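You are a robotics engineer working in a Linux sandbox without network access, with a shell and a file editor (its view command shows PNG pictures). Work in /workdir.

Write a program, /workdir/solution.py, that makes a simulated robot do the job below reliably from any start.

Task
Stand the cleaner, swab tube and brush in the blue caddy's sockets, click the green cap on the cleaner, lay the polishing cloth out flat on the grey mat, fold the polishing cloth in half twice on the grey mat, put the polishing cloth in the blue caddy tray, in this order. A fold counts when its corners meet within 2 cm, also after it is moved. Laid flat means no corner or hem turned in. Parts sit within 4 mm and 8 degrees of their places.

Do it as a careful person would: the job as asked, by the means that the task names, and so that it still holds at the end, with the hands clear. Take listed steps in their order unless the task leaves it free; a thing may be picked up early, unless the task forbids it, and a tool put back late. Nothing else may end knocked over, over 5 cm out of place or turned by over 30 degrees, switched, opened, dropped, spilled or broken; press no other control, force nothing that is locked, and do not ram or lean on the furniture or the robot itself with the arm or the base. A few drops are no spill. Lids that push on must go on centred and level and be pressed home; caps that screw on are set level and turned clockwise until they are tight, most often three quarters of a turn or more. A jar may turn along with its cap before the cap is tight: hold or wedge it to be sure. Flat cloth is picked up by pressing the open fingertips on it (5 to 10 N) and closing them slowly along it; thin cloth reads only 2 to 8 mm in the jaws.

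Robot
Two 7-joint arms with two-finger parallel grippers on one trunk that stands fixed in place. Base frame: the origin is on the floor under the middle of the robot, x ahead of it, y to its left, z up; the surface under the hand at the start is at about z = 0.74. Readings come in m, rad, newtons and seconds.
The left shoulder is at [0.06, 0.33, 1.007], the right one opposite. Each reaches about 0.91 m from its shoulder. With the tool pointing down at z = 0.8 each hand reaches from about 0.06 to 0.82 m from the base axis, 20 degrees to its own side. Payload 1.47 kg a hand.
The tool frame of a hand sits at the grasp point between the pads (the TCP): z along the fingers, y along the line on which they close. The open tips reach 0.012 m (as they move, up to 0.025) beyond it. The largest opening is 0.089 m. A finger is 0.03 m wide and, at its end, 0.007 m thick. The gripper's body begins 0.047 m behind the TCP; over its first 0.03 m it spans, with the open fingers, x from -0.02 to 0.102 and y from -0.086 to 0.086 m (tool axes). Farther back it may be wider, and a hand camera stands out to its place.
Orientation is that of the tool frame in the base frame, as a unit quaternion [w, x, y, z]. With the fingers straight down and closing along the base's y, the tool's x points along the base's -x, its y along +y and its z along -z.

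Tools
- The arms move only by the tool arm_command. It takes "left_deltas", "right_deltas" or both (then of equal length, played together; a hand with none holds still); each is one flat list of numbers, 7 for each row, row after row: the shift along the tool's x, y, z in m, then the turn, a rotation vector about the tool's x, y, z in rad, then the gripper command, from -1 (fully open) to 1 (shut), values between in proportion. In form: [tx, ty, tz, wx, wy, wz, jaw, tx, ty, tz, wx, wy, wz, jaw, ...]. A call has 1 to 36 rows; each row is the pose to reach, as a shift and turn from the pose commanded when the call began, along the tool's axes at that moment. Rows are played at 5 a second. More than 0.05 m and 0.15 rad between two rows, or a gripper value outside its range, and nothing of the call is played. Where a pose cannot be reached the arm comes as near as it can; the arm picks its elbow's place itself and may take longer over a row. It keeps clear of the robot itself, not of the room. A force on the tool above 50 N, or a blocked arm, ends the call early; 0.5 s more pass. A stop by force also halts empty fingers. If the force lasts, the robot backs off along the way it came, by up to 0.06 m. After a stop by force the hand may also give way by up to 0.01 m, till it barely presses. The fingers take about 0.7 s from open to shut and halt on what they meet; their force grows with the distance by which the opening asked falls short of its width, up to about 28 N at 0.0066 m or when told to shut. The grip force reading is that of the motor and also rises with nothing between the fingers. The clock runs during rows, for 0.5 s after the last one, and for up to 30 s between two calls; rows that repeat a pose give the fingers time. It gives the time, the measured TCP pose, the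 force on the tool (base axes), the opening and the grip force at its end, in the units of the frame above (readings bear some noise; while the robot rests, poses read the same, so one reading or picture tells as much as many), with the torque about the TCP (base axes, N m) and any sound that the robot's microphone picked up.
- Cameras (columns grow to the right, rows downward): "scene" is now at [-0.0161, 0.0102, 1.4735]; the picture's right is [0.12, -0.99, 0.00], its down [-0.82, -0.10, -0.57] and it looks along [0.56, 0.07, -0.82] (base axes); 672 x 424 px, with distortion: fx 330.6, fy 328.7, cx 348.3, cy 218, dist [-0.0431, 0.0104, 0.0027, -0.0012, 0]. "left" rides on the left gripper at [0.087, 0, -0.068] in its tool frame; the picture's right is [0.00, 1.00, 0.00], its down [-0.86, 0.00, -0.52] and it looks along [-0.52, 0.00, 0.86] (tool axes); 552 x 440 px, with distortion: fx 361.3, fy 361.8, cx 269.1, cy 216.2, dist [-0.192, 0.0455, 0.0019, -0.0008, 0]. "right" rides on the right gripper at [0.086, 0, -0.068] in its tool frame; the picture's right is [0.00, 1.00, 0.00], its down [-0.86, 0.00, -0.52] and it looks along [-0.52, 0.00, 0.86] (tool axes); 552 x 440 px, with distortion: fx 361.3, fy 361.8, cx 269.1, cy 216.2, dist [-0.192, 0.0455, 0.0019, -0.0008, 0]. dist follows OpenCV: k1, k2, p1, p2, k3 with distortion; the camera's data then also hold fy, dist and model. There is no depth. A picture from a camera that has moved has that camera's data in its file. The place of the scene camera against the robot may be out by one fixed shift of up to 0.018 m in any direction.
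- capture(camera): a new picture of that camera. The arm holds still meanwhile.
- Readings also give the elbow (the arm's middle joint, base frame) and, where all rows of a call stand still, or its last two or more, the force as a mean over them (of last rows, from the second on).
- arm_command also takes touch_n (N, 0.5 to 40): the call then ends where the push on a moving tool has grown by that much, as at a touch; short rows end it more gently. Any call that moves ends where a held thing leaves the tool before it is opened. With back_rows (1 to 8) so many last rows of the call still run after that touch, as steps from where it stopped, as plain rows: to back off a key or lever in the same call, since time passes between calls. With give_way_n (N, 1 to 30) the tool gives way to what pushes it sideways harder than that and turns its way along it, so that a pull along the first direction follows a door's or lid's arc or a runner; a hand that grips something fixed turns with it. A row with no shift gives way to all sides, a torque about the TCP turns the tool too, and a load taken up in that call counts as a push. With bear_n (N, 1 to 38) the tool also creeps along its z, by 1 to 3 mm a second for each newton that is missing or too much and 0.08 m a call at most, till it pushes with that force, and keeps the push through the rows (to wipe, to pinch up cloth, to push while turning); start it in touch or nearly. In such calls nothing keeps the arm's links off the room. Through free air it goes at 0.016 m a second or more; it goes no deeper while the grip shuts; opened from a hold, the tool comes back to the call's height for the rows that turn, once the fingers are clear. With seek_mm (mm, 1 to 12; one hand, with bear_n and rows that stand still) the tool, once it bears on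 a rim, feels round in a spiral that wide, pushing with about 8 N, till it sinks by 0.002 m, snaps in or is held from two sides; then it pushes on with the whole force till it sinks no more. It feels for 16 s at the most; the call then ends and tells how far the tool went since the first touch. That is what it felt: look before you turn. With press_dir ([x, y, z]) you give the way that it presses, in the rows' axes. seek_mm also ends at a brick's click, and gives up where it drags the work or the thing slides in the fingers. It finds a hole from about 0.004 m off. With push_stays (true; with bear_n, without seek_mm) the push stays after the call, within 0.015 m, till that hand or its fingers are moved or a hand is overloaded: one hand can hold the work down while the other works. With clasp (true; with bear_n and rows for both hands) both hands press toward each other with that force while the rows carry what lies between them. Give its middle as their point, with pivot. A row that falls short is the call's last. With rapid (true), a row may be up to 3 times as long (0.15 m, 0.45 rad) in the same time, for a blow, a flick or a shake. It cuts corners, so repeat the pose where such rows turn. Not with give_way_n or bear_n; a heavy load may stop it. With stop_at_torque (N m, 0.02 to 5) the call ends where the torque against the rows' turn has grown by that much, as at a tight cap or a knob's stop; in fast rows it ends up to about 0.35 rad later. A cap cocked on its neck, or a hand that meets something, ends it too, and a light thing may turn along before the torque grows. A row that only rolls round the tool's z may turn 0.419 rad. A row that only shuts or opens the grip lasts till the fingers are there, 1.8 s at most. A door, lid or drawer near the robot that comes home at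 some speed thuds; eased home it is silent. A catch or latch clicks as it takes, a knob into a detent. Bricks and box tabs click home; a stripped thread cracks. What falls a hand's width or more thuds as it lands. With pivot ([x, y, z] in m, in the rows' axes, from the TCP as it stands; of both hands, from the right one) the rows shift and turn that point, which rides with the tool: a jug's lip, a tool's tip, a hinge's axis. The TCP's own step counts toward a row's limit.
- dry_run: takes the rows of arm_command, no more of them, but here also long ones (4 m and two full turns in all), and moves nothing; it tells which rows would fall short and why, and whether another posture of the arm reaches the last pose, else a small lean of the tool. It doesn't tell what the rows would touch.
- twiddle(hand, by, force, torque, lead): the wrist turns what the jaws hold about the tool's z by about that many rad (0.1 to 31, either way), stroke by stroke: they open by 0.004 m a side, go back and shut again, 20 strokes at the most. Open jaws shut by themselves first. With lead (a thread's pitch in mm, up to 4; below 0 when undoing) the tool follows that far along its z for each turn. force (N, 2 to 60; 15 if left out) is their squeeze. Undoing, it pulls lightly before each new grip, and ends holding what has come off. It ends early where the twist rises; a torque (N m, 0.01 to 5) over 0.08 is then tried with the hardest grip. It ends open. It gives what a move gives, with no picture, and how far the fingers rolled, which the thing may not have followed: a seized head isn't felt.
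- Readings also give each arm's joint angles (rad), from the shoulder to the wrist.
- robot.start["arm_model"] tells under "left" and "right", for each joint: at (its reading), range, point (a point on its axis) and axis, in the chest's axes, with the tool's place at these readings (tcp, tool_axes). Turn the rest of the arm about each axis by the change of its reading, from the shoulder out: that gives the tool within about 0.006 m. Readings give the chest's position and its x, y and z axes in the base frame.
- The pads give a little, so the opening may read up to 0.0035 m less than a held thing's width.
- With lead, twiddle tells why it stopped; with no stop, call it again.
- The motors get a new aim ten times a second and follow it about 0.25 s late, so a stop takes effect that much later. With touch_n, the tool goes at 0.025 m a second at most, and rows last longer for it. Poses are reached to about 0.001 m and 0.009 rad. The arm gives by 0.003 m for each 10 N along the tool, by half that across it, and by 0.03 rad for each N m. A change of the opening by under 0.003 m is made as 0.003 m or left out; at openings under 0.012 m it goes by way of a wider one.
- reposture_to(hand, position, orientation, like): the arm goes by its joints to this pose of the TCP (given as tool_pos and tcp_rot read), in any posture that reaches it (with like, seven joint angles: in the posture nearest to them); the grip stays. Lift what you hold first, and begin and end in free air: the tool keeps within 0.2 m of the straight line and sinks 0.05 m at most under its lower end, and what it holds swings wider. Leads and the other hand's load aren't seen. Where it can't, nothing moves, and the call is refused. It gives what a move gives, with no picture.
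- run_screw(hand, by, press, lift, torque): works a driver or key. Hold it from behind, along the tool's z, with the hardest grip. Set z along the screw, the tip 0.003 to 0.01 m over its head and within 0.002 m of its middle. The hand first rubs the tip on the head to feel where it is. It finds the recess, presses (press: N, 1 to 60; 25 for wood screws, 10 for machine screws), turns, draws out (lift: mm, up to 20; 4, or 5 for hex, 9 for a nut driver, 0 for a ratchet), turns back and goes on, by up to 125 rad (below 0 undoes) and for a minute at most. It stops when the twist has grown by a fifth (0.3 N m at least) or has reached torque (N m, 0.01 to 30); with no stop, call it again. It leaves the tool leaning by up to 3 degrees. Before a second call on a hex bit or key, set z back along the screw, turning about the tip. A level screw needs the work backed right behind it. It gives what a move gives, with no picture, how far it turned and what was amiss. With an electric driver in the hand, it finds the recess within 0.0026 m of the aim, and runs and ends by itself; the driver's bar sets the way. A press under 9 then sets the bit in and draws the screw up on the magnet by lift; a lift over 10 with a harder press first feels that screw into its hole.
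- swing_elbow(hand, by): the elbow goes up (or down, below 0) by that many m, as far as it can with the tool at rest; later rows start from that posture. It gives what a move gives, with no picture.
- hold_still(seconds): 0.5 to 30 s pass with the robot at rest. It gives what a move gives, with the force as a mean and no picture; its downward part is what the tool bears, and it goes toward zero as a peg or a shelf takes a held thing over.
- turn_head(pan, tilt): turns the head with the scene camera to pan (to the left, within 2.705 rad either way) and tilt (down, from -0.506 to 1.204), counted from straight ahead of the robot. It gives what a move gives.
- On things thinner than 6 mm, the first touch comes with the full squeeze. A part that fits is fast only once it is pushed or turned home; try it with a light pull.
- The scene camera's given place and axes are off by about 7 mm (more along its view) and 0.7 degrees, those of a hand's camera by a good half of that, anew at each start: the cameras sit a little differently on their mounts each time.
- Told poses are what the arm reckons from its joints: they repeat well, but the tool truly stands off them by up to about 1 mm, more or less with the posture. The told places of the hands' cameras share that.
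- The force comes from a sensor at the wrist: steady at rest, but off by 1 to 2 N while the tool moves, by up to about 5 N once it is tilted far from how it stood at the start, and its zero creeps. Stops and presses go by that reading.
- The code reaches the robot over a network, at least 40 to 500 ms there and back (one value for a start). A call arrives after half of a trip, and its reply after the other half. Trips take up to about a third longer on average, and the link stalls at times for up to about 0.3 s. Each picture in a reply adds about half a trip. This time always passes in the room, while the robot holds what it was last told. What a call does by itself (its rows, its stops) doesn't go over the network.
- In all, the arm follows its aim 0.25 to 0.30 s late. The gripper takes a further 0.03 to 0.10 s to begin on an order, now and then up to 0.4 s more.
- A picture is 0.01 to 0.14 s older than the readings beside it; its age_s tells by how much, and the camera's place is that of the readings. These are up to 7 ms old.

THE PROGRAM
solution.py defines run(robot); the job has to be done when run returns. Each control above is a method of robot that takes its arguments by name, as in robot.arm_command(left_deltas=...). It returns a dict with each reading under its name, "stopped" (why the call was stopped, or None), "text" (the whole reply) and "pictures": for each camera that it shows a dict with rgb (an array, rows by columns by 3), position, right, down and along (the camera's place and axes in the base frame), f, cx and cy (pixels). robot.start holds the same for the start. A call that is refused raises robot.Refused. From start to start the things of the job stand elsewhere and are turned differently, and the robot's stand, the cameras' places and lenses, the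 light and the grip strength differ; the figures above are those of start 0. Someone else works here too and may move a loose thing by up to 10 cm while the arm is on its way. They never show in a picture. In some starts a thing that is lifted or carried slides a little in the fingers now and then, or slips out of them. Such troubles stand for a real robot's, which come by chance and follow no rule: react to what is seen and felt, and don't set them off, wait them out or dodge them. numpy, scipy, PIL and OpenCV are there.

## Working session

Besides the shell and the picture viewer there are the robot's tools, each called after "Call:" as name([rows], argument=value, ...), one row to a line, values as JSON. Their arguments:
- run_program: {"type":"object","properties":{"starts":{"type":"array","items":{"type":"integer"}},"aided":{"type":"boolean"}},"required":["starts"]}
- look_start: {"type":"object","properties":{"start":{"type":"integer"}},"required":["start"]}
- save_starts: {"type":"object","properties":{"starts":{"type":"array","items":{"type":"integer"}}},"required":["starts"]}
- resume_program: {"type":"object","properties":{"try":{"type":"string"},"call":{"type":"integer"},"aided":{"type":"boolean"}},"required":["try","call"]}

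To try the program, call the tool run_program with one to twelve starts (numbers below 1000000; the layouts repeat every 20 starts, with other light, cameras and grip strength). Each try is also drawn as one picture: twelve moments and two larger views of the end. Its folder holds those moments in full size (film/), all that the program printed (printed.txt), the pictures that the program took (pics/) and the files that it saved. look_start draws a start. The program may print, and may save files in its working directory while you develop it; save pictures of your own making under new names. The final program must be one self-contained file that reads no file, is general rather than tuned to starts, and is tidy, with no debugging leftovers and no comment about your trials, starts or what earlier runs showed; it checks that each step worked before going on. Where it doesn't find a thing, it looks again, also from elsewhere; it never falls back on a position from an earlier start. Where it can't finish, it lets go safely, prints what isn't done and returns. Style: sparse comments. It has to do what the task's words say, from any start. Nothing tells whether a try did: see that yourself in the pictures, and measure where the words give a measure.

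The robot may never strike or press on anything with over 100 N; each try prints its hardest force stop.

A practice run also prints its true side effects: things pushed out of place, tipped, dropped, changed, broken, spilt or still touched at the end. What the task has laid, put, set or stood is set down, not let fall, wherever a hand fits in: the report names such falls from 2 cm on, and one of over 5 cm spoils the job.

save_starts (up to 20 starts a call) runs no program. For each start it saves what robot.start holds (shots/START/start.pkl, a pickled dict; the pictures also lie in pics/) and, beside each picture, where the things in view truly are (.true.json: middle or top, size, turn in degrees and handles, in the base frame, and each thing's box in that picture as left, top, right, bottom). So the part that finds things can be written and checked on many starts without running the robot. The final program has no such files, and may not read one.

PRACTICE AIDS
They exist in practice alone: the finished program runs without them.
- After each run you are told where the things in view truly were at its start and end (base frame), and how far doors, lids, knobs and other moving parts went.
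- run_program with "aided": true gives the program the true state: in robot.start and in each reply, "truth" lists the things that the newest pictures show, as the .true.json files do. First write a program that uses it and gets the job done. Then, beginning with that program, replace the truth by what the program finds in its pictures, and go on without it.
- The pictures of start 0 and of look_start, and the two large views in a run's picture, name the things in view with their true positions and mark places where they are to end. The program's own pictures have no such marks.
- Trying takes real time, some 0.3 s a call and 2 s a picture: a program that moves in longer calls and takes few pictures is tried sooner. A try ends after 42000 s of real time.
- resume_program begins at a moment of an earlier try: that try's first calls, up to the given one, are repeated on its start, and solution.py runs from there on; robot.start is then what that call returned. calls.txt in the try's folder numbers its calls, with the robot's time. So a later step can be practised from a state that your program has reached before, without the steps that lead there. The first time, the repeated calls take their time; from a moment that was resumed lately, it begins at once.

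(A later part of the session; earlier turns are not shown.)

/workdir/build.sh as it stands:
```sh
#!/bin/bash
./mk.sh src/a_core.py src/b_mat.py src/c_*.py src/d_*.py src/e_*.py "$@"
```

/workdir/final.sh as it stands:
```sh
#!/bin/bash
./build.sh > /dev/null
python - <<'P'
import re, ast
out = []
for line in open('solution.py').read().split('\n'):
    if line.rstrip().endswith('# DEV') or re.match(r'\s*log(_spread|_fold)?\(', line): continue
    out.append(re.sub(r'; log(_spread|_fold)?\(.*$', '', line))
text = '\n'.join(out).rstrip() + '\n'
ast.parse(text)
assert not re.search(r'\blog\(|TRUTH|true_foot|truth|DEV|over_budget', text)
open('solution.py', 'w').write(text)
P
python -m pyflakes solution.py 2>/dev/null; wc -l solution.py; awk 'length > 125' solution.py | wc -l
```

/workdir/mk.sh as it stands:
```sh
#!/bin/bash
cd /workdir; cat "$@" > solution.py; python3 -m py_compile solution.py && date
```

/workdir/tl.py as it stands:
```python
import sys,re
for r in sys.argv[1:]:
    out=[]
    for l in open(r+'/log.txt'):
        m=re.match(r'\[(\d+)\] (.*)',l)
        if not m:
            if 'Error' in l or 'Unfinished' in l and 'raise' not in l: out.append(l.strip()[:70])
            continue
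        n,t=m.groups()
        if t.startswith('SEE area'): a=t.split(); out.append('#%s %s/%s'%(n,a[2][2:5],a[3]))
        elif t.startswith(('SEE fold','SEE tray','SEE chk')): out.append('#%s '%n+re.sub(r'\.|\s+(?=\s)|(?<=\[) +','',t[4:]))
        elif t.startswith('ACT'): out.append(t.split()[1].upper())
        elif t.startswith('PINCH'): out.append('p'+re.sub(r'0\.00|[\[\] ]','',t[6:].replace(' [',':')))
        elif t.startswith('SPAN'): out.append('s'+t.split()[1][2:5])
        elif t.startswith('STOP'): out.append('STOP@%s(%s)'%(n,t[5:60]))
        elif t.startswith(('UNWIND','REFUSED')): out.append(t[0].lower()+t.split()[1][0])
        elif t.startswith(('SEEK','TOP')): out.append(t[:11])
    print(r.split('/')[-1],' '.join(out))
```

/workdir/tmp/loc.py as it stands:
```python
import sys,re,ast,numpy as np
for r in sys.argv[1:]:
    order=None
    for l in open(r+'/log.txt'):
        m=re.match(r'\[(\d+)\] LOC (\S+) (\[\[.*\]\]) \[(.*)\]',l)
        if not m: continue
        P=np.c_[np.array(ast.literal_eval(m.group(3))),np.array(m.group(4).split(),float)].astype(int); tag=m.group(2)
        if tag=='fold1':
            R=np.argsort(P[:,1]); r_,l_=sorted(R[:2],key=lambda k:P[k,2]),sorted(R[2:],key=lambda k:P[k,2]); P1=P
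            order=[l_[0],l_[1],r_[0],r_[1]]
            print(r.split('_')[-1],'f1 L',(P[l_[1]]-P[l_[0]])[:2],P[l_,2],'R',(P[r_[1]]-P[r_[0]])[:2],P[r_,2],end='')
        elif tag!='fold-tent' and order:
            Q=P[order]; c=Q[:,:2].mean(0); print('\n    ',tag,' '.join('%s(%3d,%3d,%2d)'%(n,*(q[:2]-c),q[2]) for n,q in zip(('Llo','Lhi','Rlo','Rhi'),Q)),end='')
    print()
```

```bash
cd /workdir; sed -i 's/r.\\blog\\(|TRUTH/r'"'"'(?<!np.)\\blog\\(|TRUTH/' final.sh; grep assert final.sh; python tl.py runs/041_* | cut -c5-1500; python tmp/loc.py runs/041_* | cut -c1-140
```

```text
assert not re.search(r'(?<!np.)\blog\(|TRUTH|true_foot|truth|DEV|over_budget', text)
start122 ul #111 022/0.25 OPEN p0:24 p0:24 s258 #128 051/0.6 HEM p0:0.0,24 #134 052/0.61 HEM p0:24,24 s230 #144 071/0.8 WIPE #152 086/0.98 WIPE #158 087/0.99 SHIFT #163 087/1.0 p0:24,24 s245 #175 fold1 G15 150x302 a443 c9 p0:45 #182 fold-tent G15 170x270 a382 c10 phem:35 pmid:4 pend:35 ul #197 fold2 G24 157x157 a229 c21 pshut:45 pscoop:4 pin:4 #207 tray G23 154x156 a224 c18
start123 ur SEEK -0.001 #112 022/0.26 OPEN p0:24 p0:29 s225 #129 048/0.56 HEM p0:24,24 s262 ur #141 073/0.84 WIPE #147 086/0.97 p0:24,24 s249 #159 fold1 G8 150x302 a442 c6 p0:35 #166 fold-tent G7 168x273 a381 c5 phem:35 pmid:35 pend:35 #179 fold2 G23 152x161 a229 c20 pshut:24 pscoop:24 #188 tray G23 153x166 a235 c24 REDO p0:32 p0:35 s216 #205 040/0.46 HEM p0:32,24 s236 #215 028/0.32 OPEN p0:35 p0:19 s250 ur ul #238 033/0.38 OPEN p0:77 p0:35 s243 #255 044/0.52 OPEN p0:19 p0:24 s270 ur #274 063/0.72 HEM ul p0:0.0109,24 s236 #286 072/0.82 WIPE #292 086/0.98 SMOOTH ur #303 087/1.0 SHIFT #308 087/0.98 HEM p0:24,24 s247 #318 072/0.84 WIPE #324 074/0.86 WIPE #330 075/0.85 HEM p0:32,32 s253 #340 063/0.74 OPEN p0:24 p0:67 s222 ul #361 030/0.35 OPEN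 p0:19 p0:24 s247 ur #380 057/0.67 HEM ul p0:24,24 s256 #392 072/0.83 WIPE ur #400 074/0.84 WIPE ul #408 085/0.97 SMOOTH #417 087/0.99 SHIFT #422 087/0.99 ul p0:29,24 s243 #436 fold1 G10 148x301 a438 c3 p0:4 #443 fold-tent G10 171x276 a387 c4 phem:35 pmid:45 pend:4 ul #458 fold2 G12 151x156 a226 c9 pshut:4 pscoop:35 pin:4 #468 tray G48 154x166 a232 c49 REDO p0:19 #475 023/0.28 p0:29 p0:24 s245 #494 042/0.49
start124 ur SEEK -0.000 SEEK -0.000 #112 021/0.25 OPEN p0:35 p0:12 s233 #129 038/0.45 OPEN p0:23 p0:23 s234 #146 079/0.91 WIPE #154 084/0.96 WIPE STOP@154(plough None) #156 084/0.96 HEM p0:23,23 s251 ur #168 073/0.84 WIPE #174 087/1.0 p0:23,23 s250 #186 fold1 G7 149x301 a441 c6 p0:41 #193 fold-tent G7 171x271 a380 c6 phem:35 pmid:41 pend:41 #206 fold2 G16 149x156 a226 c8 pshut:41 pscoop:35 pin:41 #216 tray G8 149x155 a224 c9
start125 ur #111 024/0.29 OPEN p0:23 p0:23 s234 #128 049/0.58 HEM p0:23,23 s230 #138 070/0.82 WIPE ur #148 082/0.95 SMOOTH #157 085/0.98 SHIFT ur #164 086/1.0 p0:23,23 s240 #176 fold1 G9 150x297 a442 c5 p0:43 #183 fold-tent G9 173x272 a382 c4 phem:39 pmid:39 pend:39 #196 fold2 G14 152x155 a226 c13 pshut:43 pscoop:43 pin:43 #206 tray G7 151x152 a224 c5
start128 TOP 0.00099 #124 024/0.28 OPEN p0:28 p0:28 s239 #141 052/0.61 HEM p0:24,24 s255 #151 073/0.85 WIPE ur #159 086/0.98 p0:28,24 s238 #171 fold1 G21 148x297 a433 c3 p0:24 #178 fold-tent G21 167x284 a386 c5 phem:0.0112 pmid:24 #187 fold2 G248 157x248 a339 c21 REDO #189 033/0.4 HEM p1:41,32 s243 #201 026/0.3 OPEN p0:24 p0:36 s243 #220 023/0.27 OPEN p0:2 p0:24 s236 ur #239 040/0.47 HEM p0:24,13 s257 #249 069/0.8 WIPE #257 085/0.98 WIPE #263 086/1.0 p0:24,24 s244 #275 fold1 G12 148x301 a432 c12 p0:76 #282 fold-tent G12 161x270 a378 c13 phem:41 pmid:36 pend:36 ul #297 fold2 G29 149x163 a231 c21 pshut:24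 pscoop:2 #306 tray G29 150x165 a233 c24 REDO p0:24 p0:0.0104 s241 #323 042/0.49 HEM p0:24,24 s261 #333 071/0.81 WIPE ur #341 086/0.97 ul p0:24,2 s230 #355 fold1 G36 143x300 a402 c5 REDO #357 040/0.47 HEM p0:24,0.0 #363 038/0.45 HEM p0:28,32 s251 #373 040/0.47 OPEN p0:24 p0:24 s233 #390 078/0.9 WIPE #398 083/0.96 SMOOTH #407 085/0.98 SHIFT #412 086/0.98 p0:24,24 s244 #424 fold1 G8 149x299 a434 c5 p0:43 #431 fold-tent G8 166x265 a375 c4 phem:41 pmid:41 pend:41 ul #446 fold2 G16 151x156 a227 c15 pshut:43 pscoop:41 pin:41 #456 tray G32 158x159 a233 c33 REDO p0:2 #463 021/0.25 p0:2 p0:24 s207 #480 042/0.5
start129 ur ul SEEK 9.9999 SEEK -0.000 #114 022/0.26 OPEN p0:23 p0:23 s234 #131 047/0.55 OPEN p0:23 p0:2 s245 ur #150 043/0.51 OPEN p0:86 p0:27 s243 #169 030/0.36 OPEN p0:23 p0:86 s253 #186 044/0.51 HEM p0:23,23 s262 ur #198 072/0.84 WIPE #204 086/0.99 p0:23,23 s245 #216 fold1 G10 151x301 a441 c12 ul p0:39 #225 fold-tent G9 173x276 a384 c12 phem:35 pmid:39 pend:39 #238 fold2 G19 151x156 a225 c20 pshut:39 pscoop:39 pin:43 #248 tray G14 151x154 a223 c12
start130 #109 024/0.28 OPEN p0:25 p0:22 s252 ur #128 052/0.62 HEM p0:25,25 s256 #138 072/0.83 WIPE #144 086/0.97 p0:25,25 s250 #156 fold1 G6 149x298 a442 c5 p0:4 #163 fold-tent G5 167x267 a377 c4 phem:47 pmid:4 pend:4 #176 fold2 G19 152x156 a228 c13 pshut:43 pscoop:43 pin:43 #186 tray G10 150x152 a225 c7
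start132 SEEK -0.001 #110 023/0.28 OPEN ul p0:24 p0:2 s230 #129 047/0.57 HEM p0:24,84 s292 #141 026/0.31 OPEN p0:28 p0:24 s234 #158 061/0.71 HEM p0:24,24 s251 ur #170 070/0.8 WIPE #176 086/0.99 p0:24,24 s244 #188 fold1 G20 150x300 a437 c8 p0:41 #195 fold-tent G21 169x267 a378 c4 phem:43 pmid:41 pend:41 #208 fold2 G26 152x155 a227 c8 pshut:43 pscoop:43 pin:43 #218 tray G21 151x154 a224 c6
start133 ul SEEK -0.002 SEEK 0.0 [- #115 025/0.3 OPEN p0:22 p0:3 s245 #132 048/0.57 HEM p0:22,22 s205 #142 070/0.81 WIPE #148 083/0.97 SMOOTH #157 085/0.99 SHIFT ul #164 085/0.98 p0:22,22 s246 #176 fold1 G6 149x299 a438 c4 p0:41 #183 fold-tent G5 168x262 a374 c4 phem:37 pmid:41 pend:41 ul #198 fold2 G19 150x158 a227 c17 pshut:41 pscoop:41 pin:41 #208 tray G14 150x154 a224 c11
start137 ur #113 022/0.26 OPEN ul p0:23 p0:29 s254 #132 050/0.59 HEM p0:23,23 s261 #142 069/0.79 WIPE #148 077/0.9 WIPE #154 086/0.99 SHIFT ur #161 087/0.99 p0:23,23 s243 #173 fold1 G6 150x299 a444 c5 p0:4 #180 fold-tent G6 169x267 a381 c6 phem:36 pmid:4 pend:4 #193 fold2 G14 152x154 a226 c12 pshut:4 pscoop:4 pin:4 #203 tray G8 151x153 a224 c8
start140 ul SEEK -0.000 #112 023/0.27 OPEN p0:32 p0:18 s226 #129 040/0.47 OPEN p0:24 p0:35 s286 #146 053/0.61 HEM p0:24,07 #152 054/0.62 HEM p0:24,24 s189 #162 067/0.77 WIPE #168 071/0.81 WIPE #176 084/0.97 SMOOTH STOP@176(press None) STOP@176(press None) #178 084/0.97 HEM p0:24,24 s255 #188 073/0.84 WIPE #194 086/0.97 p0:24,24 s241 #206 fold1 G7 150x300 a442 c4 ul p0:38 #215 fold-tent G9 169x262 a377 c3 phem:56 pmid:38 pend:38 #228 fold2 G15 152x155 a229 c12 pshut:46 pscoop:46 pin:46 #238 tray G16 152x152 a227 c5
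start147 ul ur SEEK -0.000 #114 023/0.26 OPEN p0:23 p0:23 s245 #131 049/0.58 OPEN p0:23 p0:33 s222 #148 029/0.36 OPEN p0:23 p0:2 s265 ur #167 071/0.82 WIPE #175 064/0.74 HEM p0:26,23 s253 #185 071/0.81 WIPE #191 084/0.97 p0:23,23 s241 #203 fold1 G9 150x297 a436 c3 p0:43 #210 fold-tent G9 171x270 a380 c4 phem:36 pmid:36 pend:36 #223 fold2 G25 149x152 a220 c13 pshut:4 pscoop:4 pin:4 #233 tray G9 150x150 a221 c4
start122 f1 L [ 0 -7] [ 1 14] R [-4 -3] [1 2]
     fold2 Llo(  3,  6, 3) Lhi(  4, -2,19) Rlo(  2,  2, 2) Rhi(-11, -6, 1)
     tray Llo(  0,  5, 9) Lhi(  5, -2,23) Rlo(  1,  3, 7) Rhi( -8, -6, 5)
start123 f1 L [-1  4] [1 2] R [-4  7] [1 2]
     fold2 Llo(  6,  9, 3) Lhi( -6, -2, 1) Rlo(  3,  4, 1) Rhi( -3,-11, 1)
     tray Llo(  6, 10, 4) Lhi( -6, -6, 1) Rlo(  3,  6, 1) Rhi( -3,-10, 1)start123 f1 L [1 1] [1 4] R [-1 10] [1 4]
     fold2 Llo(  0,  4, 3) Lhi( -1, -3, 9) Rlo(  3,  4, 1) Rhi( -2, -5, 1)
     tray Llo(  3, 12, 8) Lhi(-12,-30,14) Rlo(  6, 12, 7) Rhi(  3,  6, 6)
start124 f1 L [-3 -3] [1 7] R [-1 -3] [1 2]
     fold2 Llo(  2,  5, 2) Lhi(  0,  0, 8) Rlo(  2,  3, 1) Rhi( -5, -8, 1)
     tray Llo(  1,  2, 7) Lhi(  0, -1,12) Rlo(  1,  1, 6) Rhi( -3, -3, 5)
start125 f1 L [-2  5] [1 2] R [-5  7] [1 3]
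     fold2 Llo(  4,  3, 2) Lhi( -2,  1, 4) Rlo(  0,  1, 1) Rhi( -3, -7, 1)
     tray Llo(  2,  1, 8) Lhi(  0,  0, 9) Rlo(  0,  1, 6) Rhi( -1, -3, 5)
start128 f1 L [ 0 -3] [6 7] R [21  2] [1 4]
     fold2 Llo(  9,125, 7) Lhi(  2,110, 7) Rlo(-13,-121, 1) Rhi(  0,-113, 4)start128 f1 L [-6 -6] [1 9] R [-2 -5] [1 2]
     fold2 Llo(  6,  8, 3) Lhi( -7, -4, 9) Rlo( 10,  8, 2) Rhi( -9,-13, 4)
     tray Llo(  6,  9, 5) Lhi( -6, -6,10) Rlo( 10,  9, 4) Rhi( -9,-11, 4)start128 f1 L [ 7 -1] [1 2] R [22 28] [1 3]start128 f1 L [-3  4] [3
     fold2 Llo(  5,  5, 4) Lhi( -5,  0, 7) Rlo(  2,  2, 4) Rhi( -2, -8, 4)
     tray Llo(  7,  8,14) Lhi(-14,-15, 5) Rlo(  6,  7,11) Rhi(  1,  0,10)
start129 f1 L [8 5] [2 4] R [-1 -2] [1 3]
     fold2 Llo( -1, -2, 5) Lhi(  6,  5, 4) Rlo(  2,  5, 1) Rhi( -7, -7, 1)
     tray Llo(  0, -4,10) Lhi(  4,  4,10) Rlo(  1,  4, 5) Rhi( -5, -4, 5)
start130 f1 L [-1  1] [1 3] R [-1  6] [1 2]
     fold2 Llo(  3,  7, 3) Lhi( -4,  0, 6) Rlo(  2,  2, 2) Rhi( -1,-10, 1)
     tray Llo(  1,  3, 9) Lhi( -1,  0,12) Rlo(  0,  2, 7) Rhi(  0, -5, 5)
start132 f1 L [ 9 -3] [ 1 19] R [-2  1] [1 3]
     fold2 Llo( -2,  6, 3) Lhi(  3,  0,24) Rlo(  2,  4, 1) Rhi( -3,-10, 1)
     tray Llo( -1,  4, 7) Lhi(  1,  0,23) Rlo(  2,  5, 6) Rhi( -2,-10, 5)
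start133 f1 L [ 0 -1] [1 3] R [-3  3] [3 7]
     fold2 Llo(  5,  7,10) Lhi( -4, -2, 6) Rlo(  3,  1, 1) Rhi( -4, -6, 1)
     tray Llo(  1,  4,16) Lhi( -1, -1,15) Rlo(  1,  0, 5) Rhi( -2, -3, 5)
start137 f1 L [-2  0] [1 2] R [-4  4] [1 2]
     fold2 Llo(  1,  6, 3) Lhi( -3, -1, 4) Rlo(  2,  3, 2) Rhi( -1, -7, 1)
     tray Llo( -1,  3, 8) Lhi( -2, -3, 9) Rlo(  1,  3, 6) Rhi(  1, -3, 5)
start140 f1 L [-2  0] [1 8] R [-4  2] [1 1]
     fold2 Llo(  2,  5, 3) Lhi( -3,  0,15) Rlo(  3,  2, 2) Rhi( -2, -7, 3)
     tray Llo(  0,  2, 9) Lhi( -1, -1,22) Rlo(  1,  1, 7) Rhi(  0, -1, 7)
start147 f1 L [-1  0] [1 4] R [-2  9] [1 3]
     fold2 Llo( -4,  4, 3) Lhi( -8, -4, 5) Rlo( -4,  2, 1) Rhi( 16, -2, 1)
     tray Llo( -1,  2, 7) Lhi( -1, -2,12) Rlo(  0,  0, 6) Rhi(  4,  0, 5)
```

```bash
cd /workdir && ls && wc -l src/*.py && cat build.sh final.sh
```

```text
__pycache__
build.sh
exp
final.sh
mk.sh
pics
rl.sh
runs
shots
solution.py
src
start0
tc.py
ti.py
tl.py
tmp
tools_k.py
tools_m.py
tools_raw.py
tools_s.py
tools_side.py
tools_v.py
tv.py
  247 src/a_core.py
  110 src/b_mat.py
   73 src/c_caddy.py
  114 src/c_cloth_see.py
  132 src/c_items_see.py
  122 src/d_bench.py
  209 src/d_items.py
  394 src/e_cloth.py
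  204 src/e_fold.py
   61 src/z_dev.py
 1666 total
#!/bin/bash
./mk.sh src/a_core.py src/b_mat.py src/c_*.py src/d_*.py src/e_*.py "$@"
#!/bin/bash
./build.sh > /dev/null
python - <<'P'
import re, ast
out = []
for line in open('solution.py').read().split('\n'):
    if line.rstrip().endswith('# DEV') or re.match(r'\s*log(_spread|_fold)?\(', line): continue
    out.append(re.sub(r'; log(_spread|_fold)?\(.*$', '', line))
text = '\n'.join(out).rstrip() + '\n'
ast.parse(text)
assert not re.search(r'(?<!np.)\blog\(|TRUTH|true_foot|truth|DEV|over_budget', text)
open('solution.py', 'w').write(text)
P
python -m pyflakes solution.py 2>/dev/null; wc -l solution.py; awk 'length > 125' solution.py | wc -l
```

```bash
cd /workdir && cat src/e_fold.py
```

```text
class Folding(Spreading):
    """Each fold lifts the cloth by its middle line, so that both halves hang alike."""

    def corners_in_space(self, outline):
        """The four corners, which may curl up, from this picture and a second one from the side."""
        second = self.view(self.left, outline.centre, np.pi / 2, 0.45, 0.42)
        if not second.corners or np.linalg.norm(second.centre - outline.centre) > 0.01:
            return None
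        points = []
        for tip, other in zip(outline.quad(), second.quad()):
            rays = [(o.view.origin, unit(lifted(p, o.z) - o.view.origin)) for o, p in ((outline, tip), (second, other))]
            across = [np.eye(3) - np.outer(ray, ray) for _, ray in rays]
            points.append(np.linalg.solve(sum(across), sum(a @ origin for a, (origin, _) in zip(across, rays))))
        return np.array(points)

    def fold_once(self, outline):
        """Hang the cloth from the middles of its side hems and lay it down, the fold away from the robot."""
        corners = self.corners_in_space(outline)
        if corners is None:
            return False
        tips = corners[:, :2]
        a, b = (tips[0] + tips[1]) / 2, (tips[2] + tips[3]) / 2
        across = unit(b - a)
        taken = self.pinch(self.pair_grips(Spot(a + 0.02 * across, perp(tips[1] - tips[0])),
                                           Spot(b - 0.02 * across, perp(tips[2] - tips[3]))))
        if taken:
            self.hoist(WORK_LINE, 0.19)
            self.lay(WORK_LINE, 0.15, 0.04)
            self.where = self.mat.point(-0.03, WORK_LINE)[:2]
        self.release(0.03)
        return taken

    def is_halved(self, outline):
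        short, long = outline.size()
        return 0.143 < short < 0.157 and 0.288 < long < 0.3045 and outline.area > 0.96 * short * long

    def is_quartered(self, outline):
        short, long = outline.size()
        return (0.144 < short and long < 0.163 and outline.area > max(0.92 * short * long, 0.0212)
                and outline.chamfer(outline.quad()[3]) < 0.0215)

    def middle_line(self, outline):
        """The middle of the halved cloth's fold, the way out across it, and the left hand's yaw for a ridge that way."""
        tips = outline.quad()
        out = unit(perp(tips[0] + tips[1] - tips[2] - tips[3]))
        return (tips[1] + tips[2]) / 2, out, nearest_turn(bearing(out), np.pi, np.pi)

    def raise_ridge(self, outline):
        """At the fold a pinch takes both layers; lifted a little there, they stand up as a ridge."""
        hand, (fold, out, yaw) = self.left, self.middle_line(outline)
        taken = self.pinch({hand: hand.tips_at(lifted(fold - 0.017 * out, self.mat.z), yaw, 0.04)})
        if taken:
            hand.go(*[hand.at(z=self.mat.z + up) for up in (0.07, 0.07, 0.062)], step=0.012)
        self.release()
        return taken

    def take_ridge(self, outline):
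        """Crease the ridge at its open end, so that the layers lie close there, then pinch its middle."""
        hand, tips, (_, out, yaw) = self.left, outline.quad(), self.middle_line(outline)
        end, middle = (tips[0] + tips[3]) / 2 + 0.018 * out, tips.mean(0)

        def poses(xy, gaps, ups):
            return [hand.tips_at(lifted(xy, self.mat.z + up), yaw, gap) for gap, up in np.broadcast(gaps, ups)]
        self.bench.approach({hand: poses(end, 0.08, 0.0)[0]}, 0.015)
        hand.go(*poses(end, 0.08, 0.009), *poses(end, np.r_[np.linspace(0.072, 0, 12), 0, 0], 0.007)); log('PINCH', 'hem', [hand.width])
        hand.go(*poses(end, 0.0, (0.024, 0.024, 0.02)), step=0.012)
        # The fingers stay low and close on their way, or the ridge would fall over.
        hand.go(*poses(end, (0.012, 0.022, 0.03), (0.02, 0.017, 0.014)), *poses(middle, 0.03, 0.014), step=0.015)
        hand.go(*poses(middle, np.r_[np.linspace(0.024, 0, 5), 0, 0], 0.012))
        hand.go(hand.at(z=hand.position[2] + 0.03), step=0.015)
        hand.busy = True; log('PINCH', 'mid', [hand.width])
        return 0.003 < hand.width < 0.008

    def fold_again(self, outline):
        """Hang the halved cloth from its ridge, lay it down and swing it round, the fold towards the tray."""
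        taken = self.take_ridge(outline)
        if taken:
            left, end, radius = 0.05, 0.12, 0.115
            here = self.take_up(self.left.pose[3] - self.mat.angle - 1.5 * np.pi)
            self.carry((*here, 0.165, self.swing), step=0.025)
            self.comb(left, 0.14, (end - 0.15, left, 0.025, 0), (end - 0.03, left, 0.014, 0), (end, left, 0.012, 0))
            arc = [(end - radius * (1 - np.cos(t)), left - radius * np.sin(t), 0.012, -t)
                   for t in np.linspace(0, np.pi / 2, 13)[1:]]
            self.carry(*arc, (end - radius, left - radius - 0.02, 0.008, -np.pi / 2), step=0.02)
            self.where = self.mat.point(0, -0.02)[:2]; log('PINCH', 'end', [self.left.width])
        self.release(0.03)
        return taken

    def scoop(self, outline, reach):
        """One finger pins the stack this far from its fold while the other turns the fold up against it."""
        hand, tips = self.right, outline.quad()
        fold, out = (tips[0] + tips[1]) / 2, -perp(unit(tips[1] - tips[0]))
        near = outline.ring[np.abs((outline.ring - fold) @ perp(out)) < 0.015]
        pin = fold + (((near - fold) @ out).max() - reach) * out
        yaw = nearest_turn(bearing(perp(out)), -np.pi, np.pi)

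        def pose(gap, lean, height):
            middle = lifted(pin + gap / 2 * np.cos(lean) * out, height - gap / 2 * np.sin(lean))
            return hand.tips_at(middle, yaw, gap, -lean * out, 0.645)
        wide, lean = 0.028, 0.17
        self.bench.approach({hand: pose(wide, lean, self.mat.z + lean * wide / 2)}, 0.012)
        hand.grip([wide] * 7, bear_n=8)
        low = hand.tips[2] + lean * wide / 2 - 0.002
        # Pushed alone, the layers would buckle apart; the roll lifts the fold instead.
        gaps = (0.023, 0.018, 0.018, 0.015, 0.015, 0.011, 0.007, 0.0035, 0, 0, 0)
        leans = (lean, 0.12, 0, -0.12, -0.24, -0.24, -0.2, -0.1, 0, 0, 0)
        hand.go(*[pose(gap, lean, low) for gap, lean in zip(gaps, leans)]); log('PINCH', 'shut', [hand.width])
        hand.go(hand.at(z=self.mat.z + 0.055), step=0.015)
        hand.busy = True; log('PINCH', 'scoop', [hand.width])
        self.take_up(yaw - self.mat.angle + np.pi)
        return hand.width > 0.0028

    def stow(self, outline, reach):
        """Draw the stack by its fold over the caddy's wall into the tray."""
        taken = self.scoop(outline, reach)
        if taken:
            ahead, left = self.mat.local(self.caddy.tray)
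            self.carry((ahead, left + 0.16, 0.075, 0), (ahead, left + 0.06, 0.075, 0), (ahead, left, 0.045, 0),
                       (ahead, left - 0.063, 0.014, 0), step=0.025)
            self.where = self.caddy.tray; log('PINCH', 'in', [self.right.width])
        self.release(0.034)
        return taken

    def in_tray(self, outline):
        return np.abs(self.caddy.local(outline.ring) - self.caddy.local(self.caddy.tray)).max() < Caddy.TRAY / 2 + 0.002

    def fetch(self, outline, inset):
        """Bring the cloth back from the tray to the mat, by the end of its first fold."""
        hand = self.right
        xy = self.caddy.point(*np.clip(self.caddy.local(outline.quad()[2]) - (inset, 0.035), (-0.08, -0.05), (0.025, 0.05)))
        yaw = min(self.caddy.angle, hand.easy_yaw(xy) + WRIST_TRAVEL)
        if self.pinch({hand: hand.tips_at(lifted(xy, self.mat.z + FLOOR_HEIGHT), yaw, PINCH_GAP)}):
            here = self.take_up(0.0)
            self.carry((*here, 0.04, 0), (-0.05, here[1] + 0.04, 0.33, 0), (-0.05, -0.1, 0.33, 0), (-0.05, 0.07, 0.02, 0), step=0.03)
            self.where = self.mat.point(-0.05, -0.02)[:2]
        self.release()

    def unfold(self, outline):
        """Open the second fold of a spoilt stack, by hanging it from the ends of the first."""
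        head = edge_spot(outline, outline.quad()[2], -1, 0.035) if outline.area < 0.03 else None
        for inset in (0.03, 0.045, 0.022, 0.06, 0.03):
            if self.caddy.covers(outline.centre):
                self.fetch(outline, inset)
                outline = self.look(); log_spread(self, outline, [])
                head = tip_spot(outline, outline.farthest(self.caddy.centre))
        if head:
            self.open_up(self.grips({self.left: head}))

    def fold_twice(self, outline):
        """From flat to folded twice. Returns the outline that this leaves, and whether it is right."""
        for action, check in ((self.fold_once, self.is_halved), (self.raise_ridge, None),
                              (self.fold_again, self.is_quartered)):
            done = action(outline)
            outline = self.look()
            log_fold(self, action.__name__, outline)
            if not done or check and not check(outline):
                return outline, False
        return outline, True

    def put_away(self, outline):
        """From folded twice to the tray. Returns the outline that this leaves, and whether it is right."""
        for reach in (0.02, 0.022, 0.024, 0.026):
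            taken = self.stow(outline, reach)
            outline = self.look()
            log_fold(self, 'stow', outline)
            if taken or not self.is_quartered(outline):
                break
        return outline, self.is_quartered(outline) and self.in_tray(outline)


# ---------------------------------------------------------------- the job

def do_job(bench, todo):
    bench.survey()
    packing = Packing(bench)
    packing.find_caddy()
    for item in Packing.ORDER:
        packing.place(item)
        todo.pop(0)
    cloth = Folding(bench, packing.find_caddy())
    while todo:
        outline, good = cloth.fold_twice(cloth.spread())
        if good:
            cloth.caddy = packing.find_caddy()
            outline, good = cloth.put_away(outline)
        if good:
            todo.clear()
        else:
            log('ACT redo')
            cloth.unfold(outline)


def run(robot):
    bench = Bench(robot)
    todo = [f"stand the {item.name} in its socket" for item in Packing.ORDER[:3]]
    todo += ["click the cap on the cleaner", "lay the cloth flat, fold it twice and put it in the tray"]
    try:
        do_job(bench, todo)
    except (Unfinished, robot.Refused) as trouble:
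        print(f"Stopped, because {trouble}. Not done: {'; '.join(todo)}.")
    if bench.mat:
        bench.withdraw()
```

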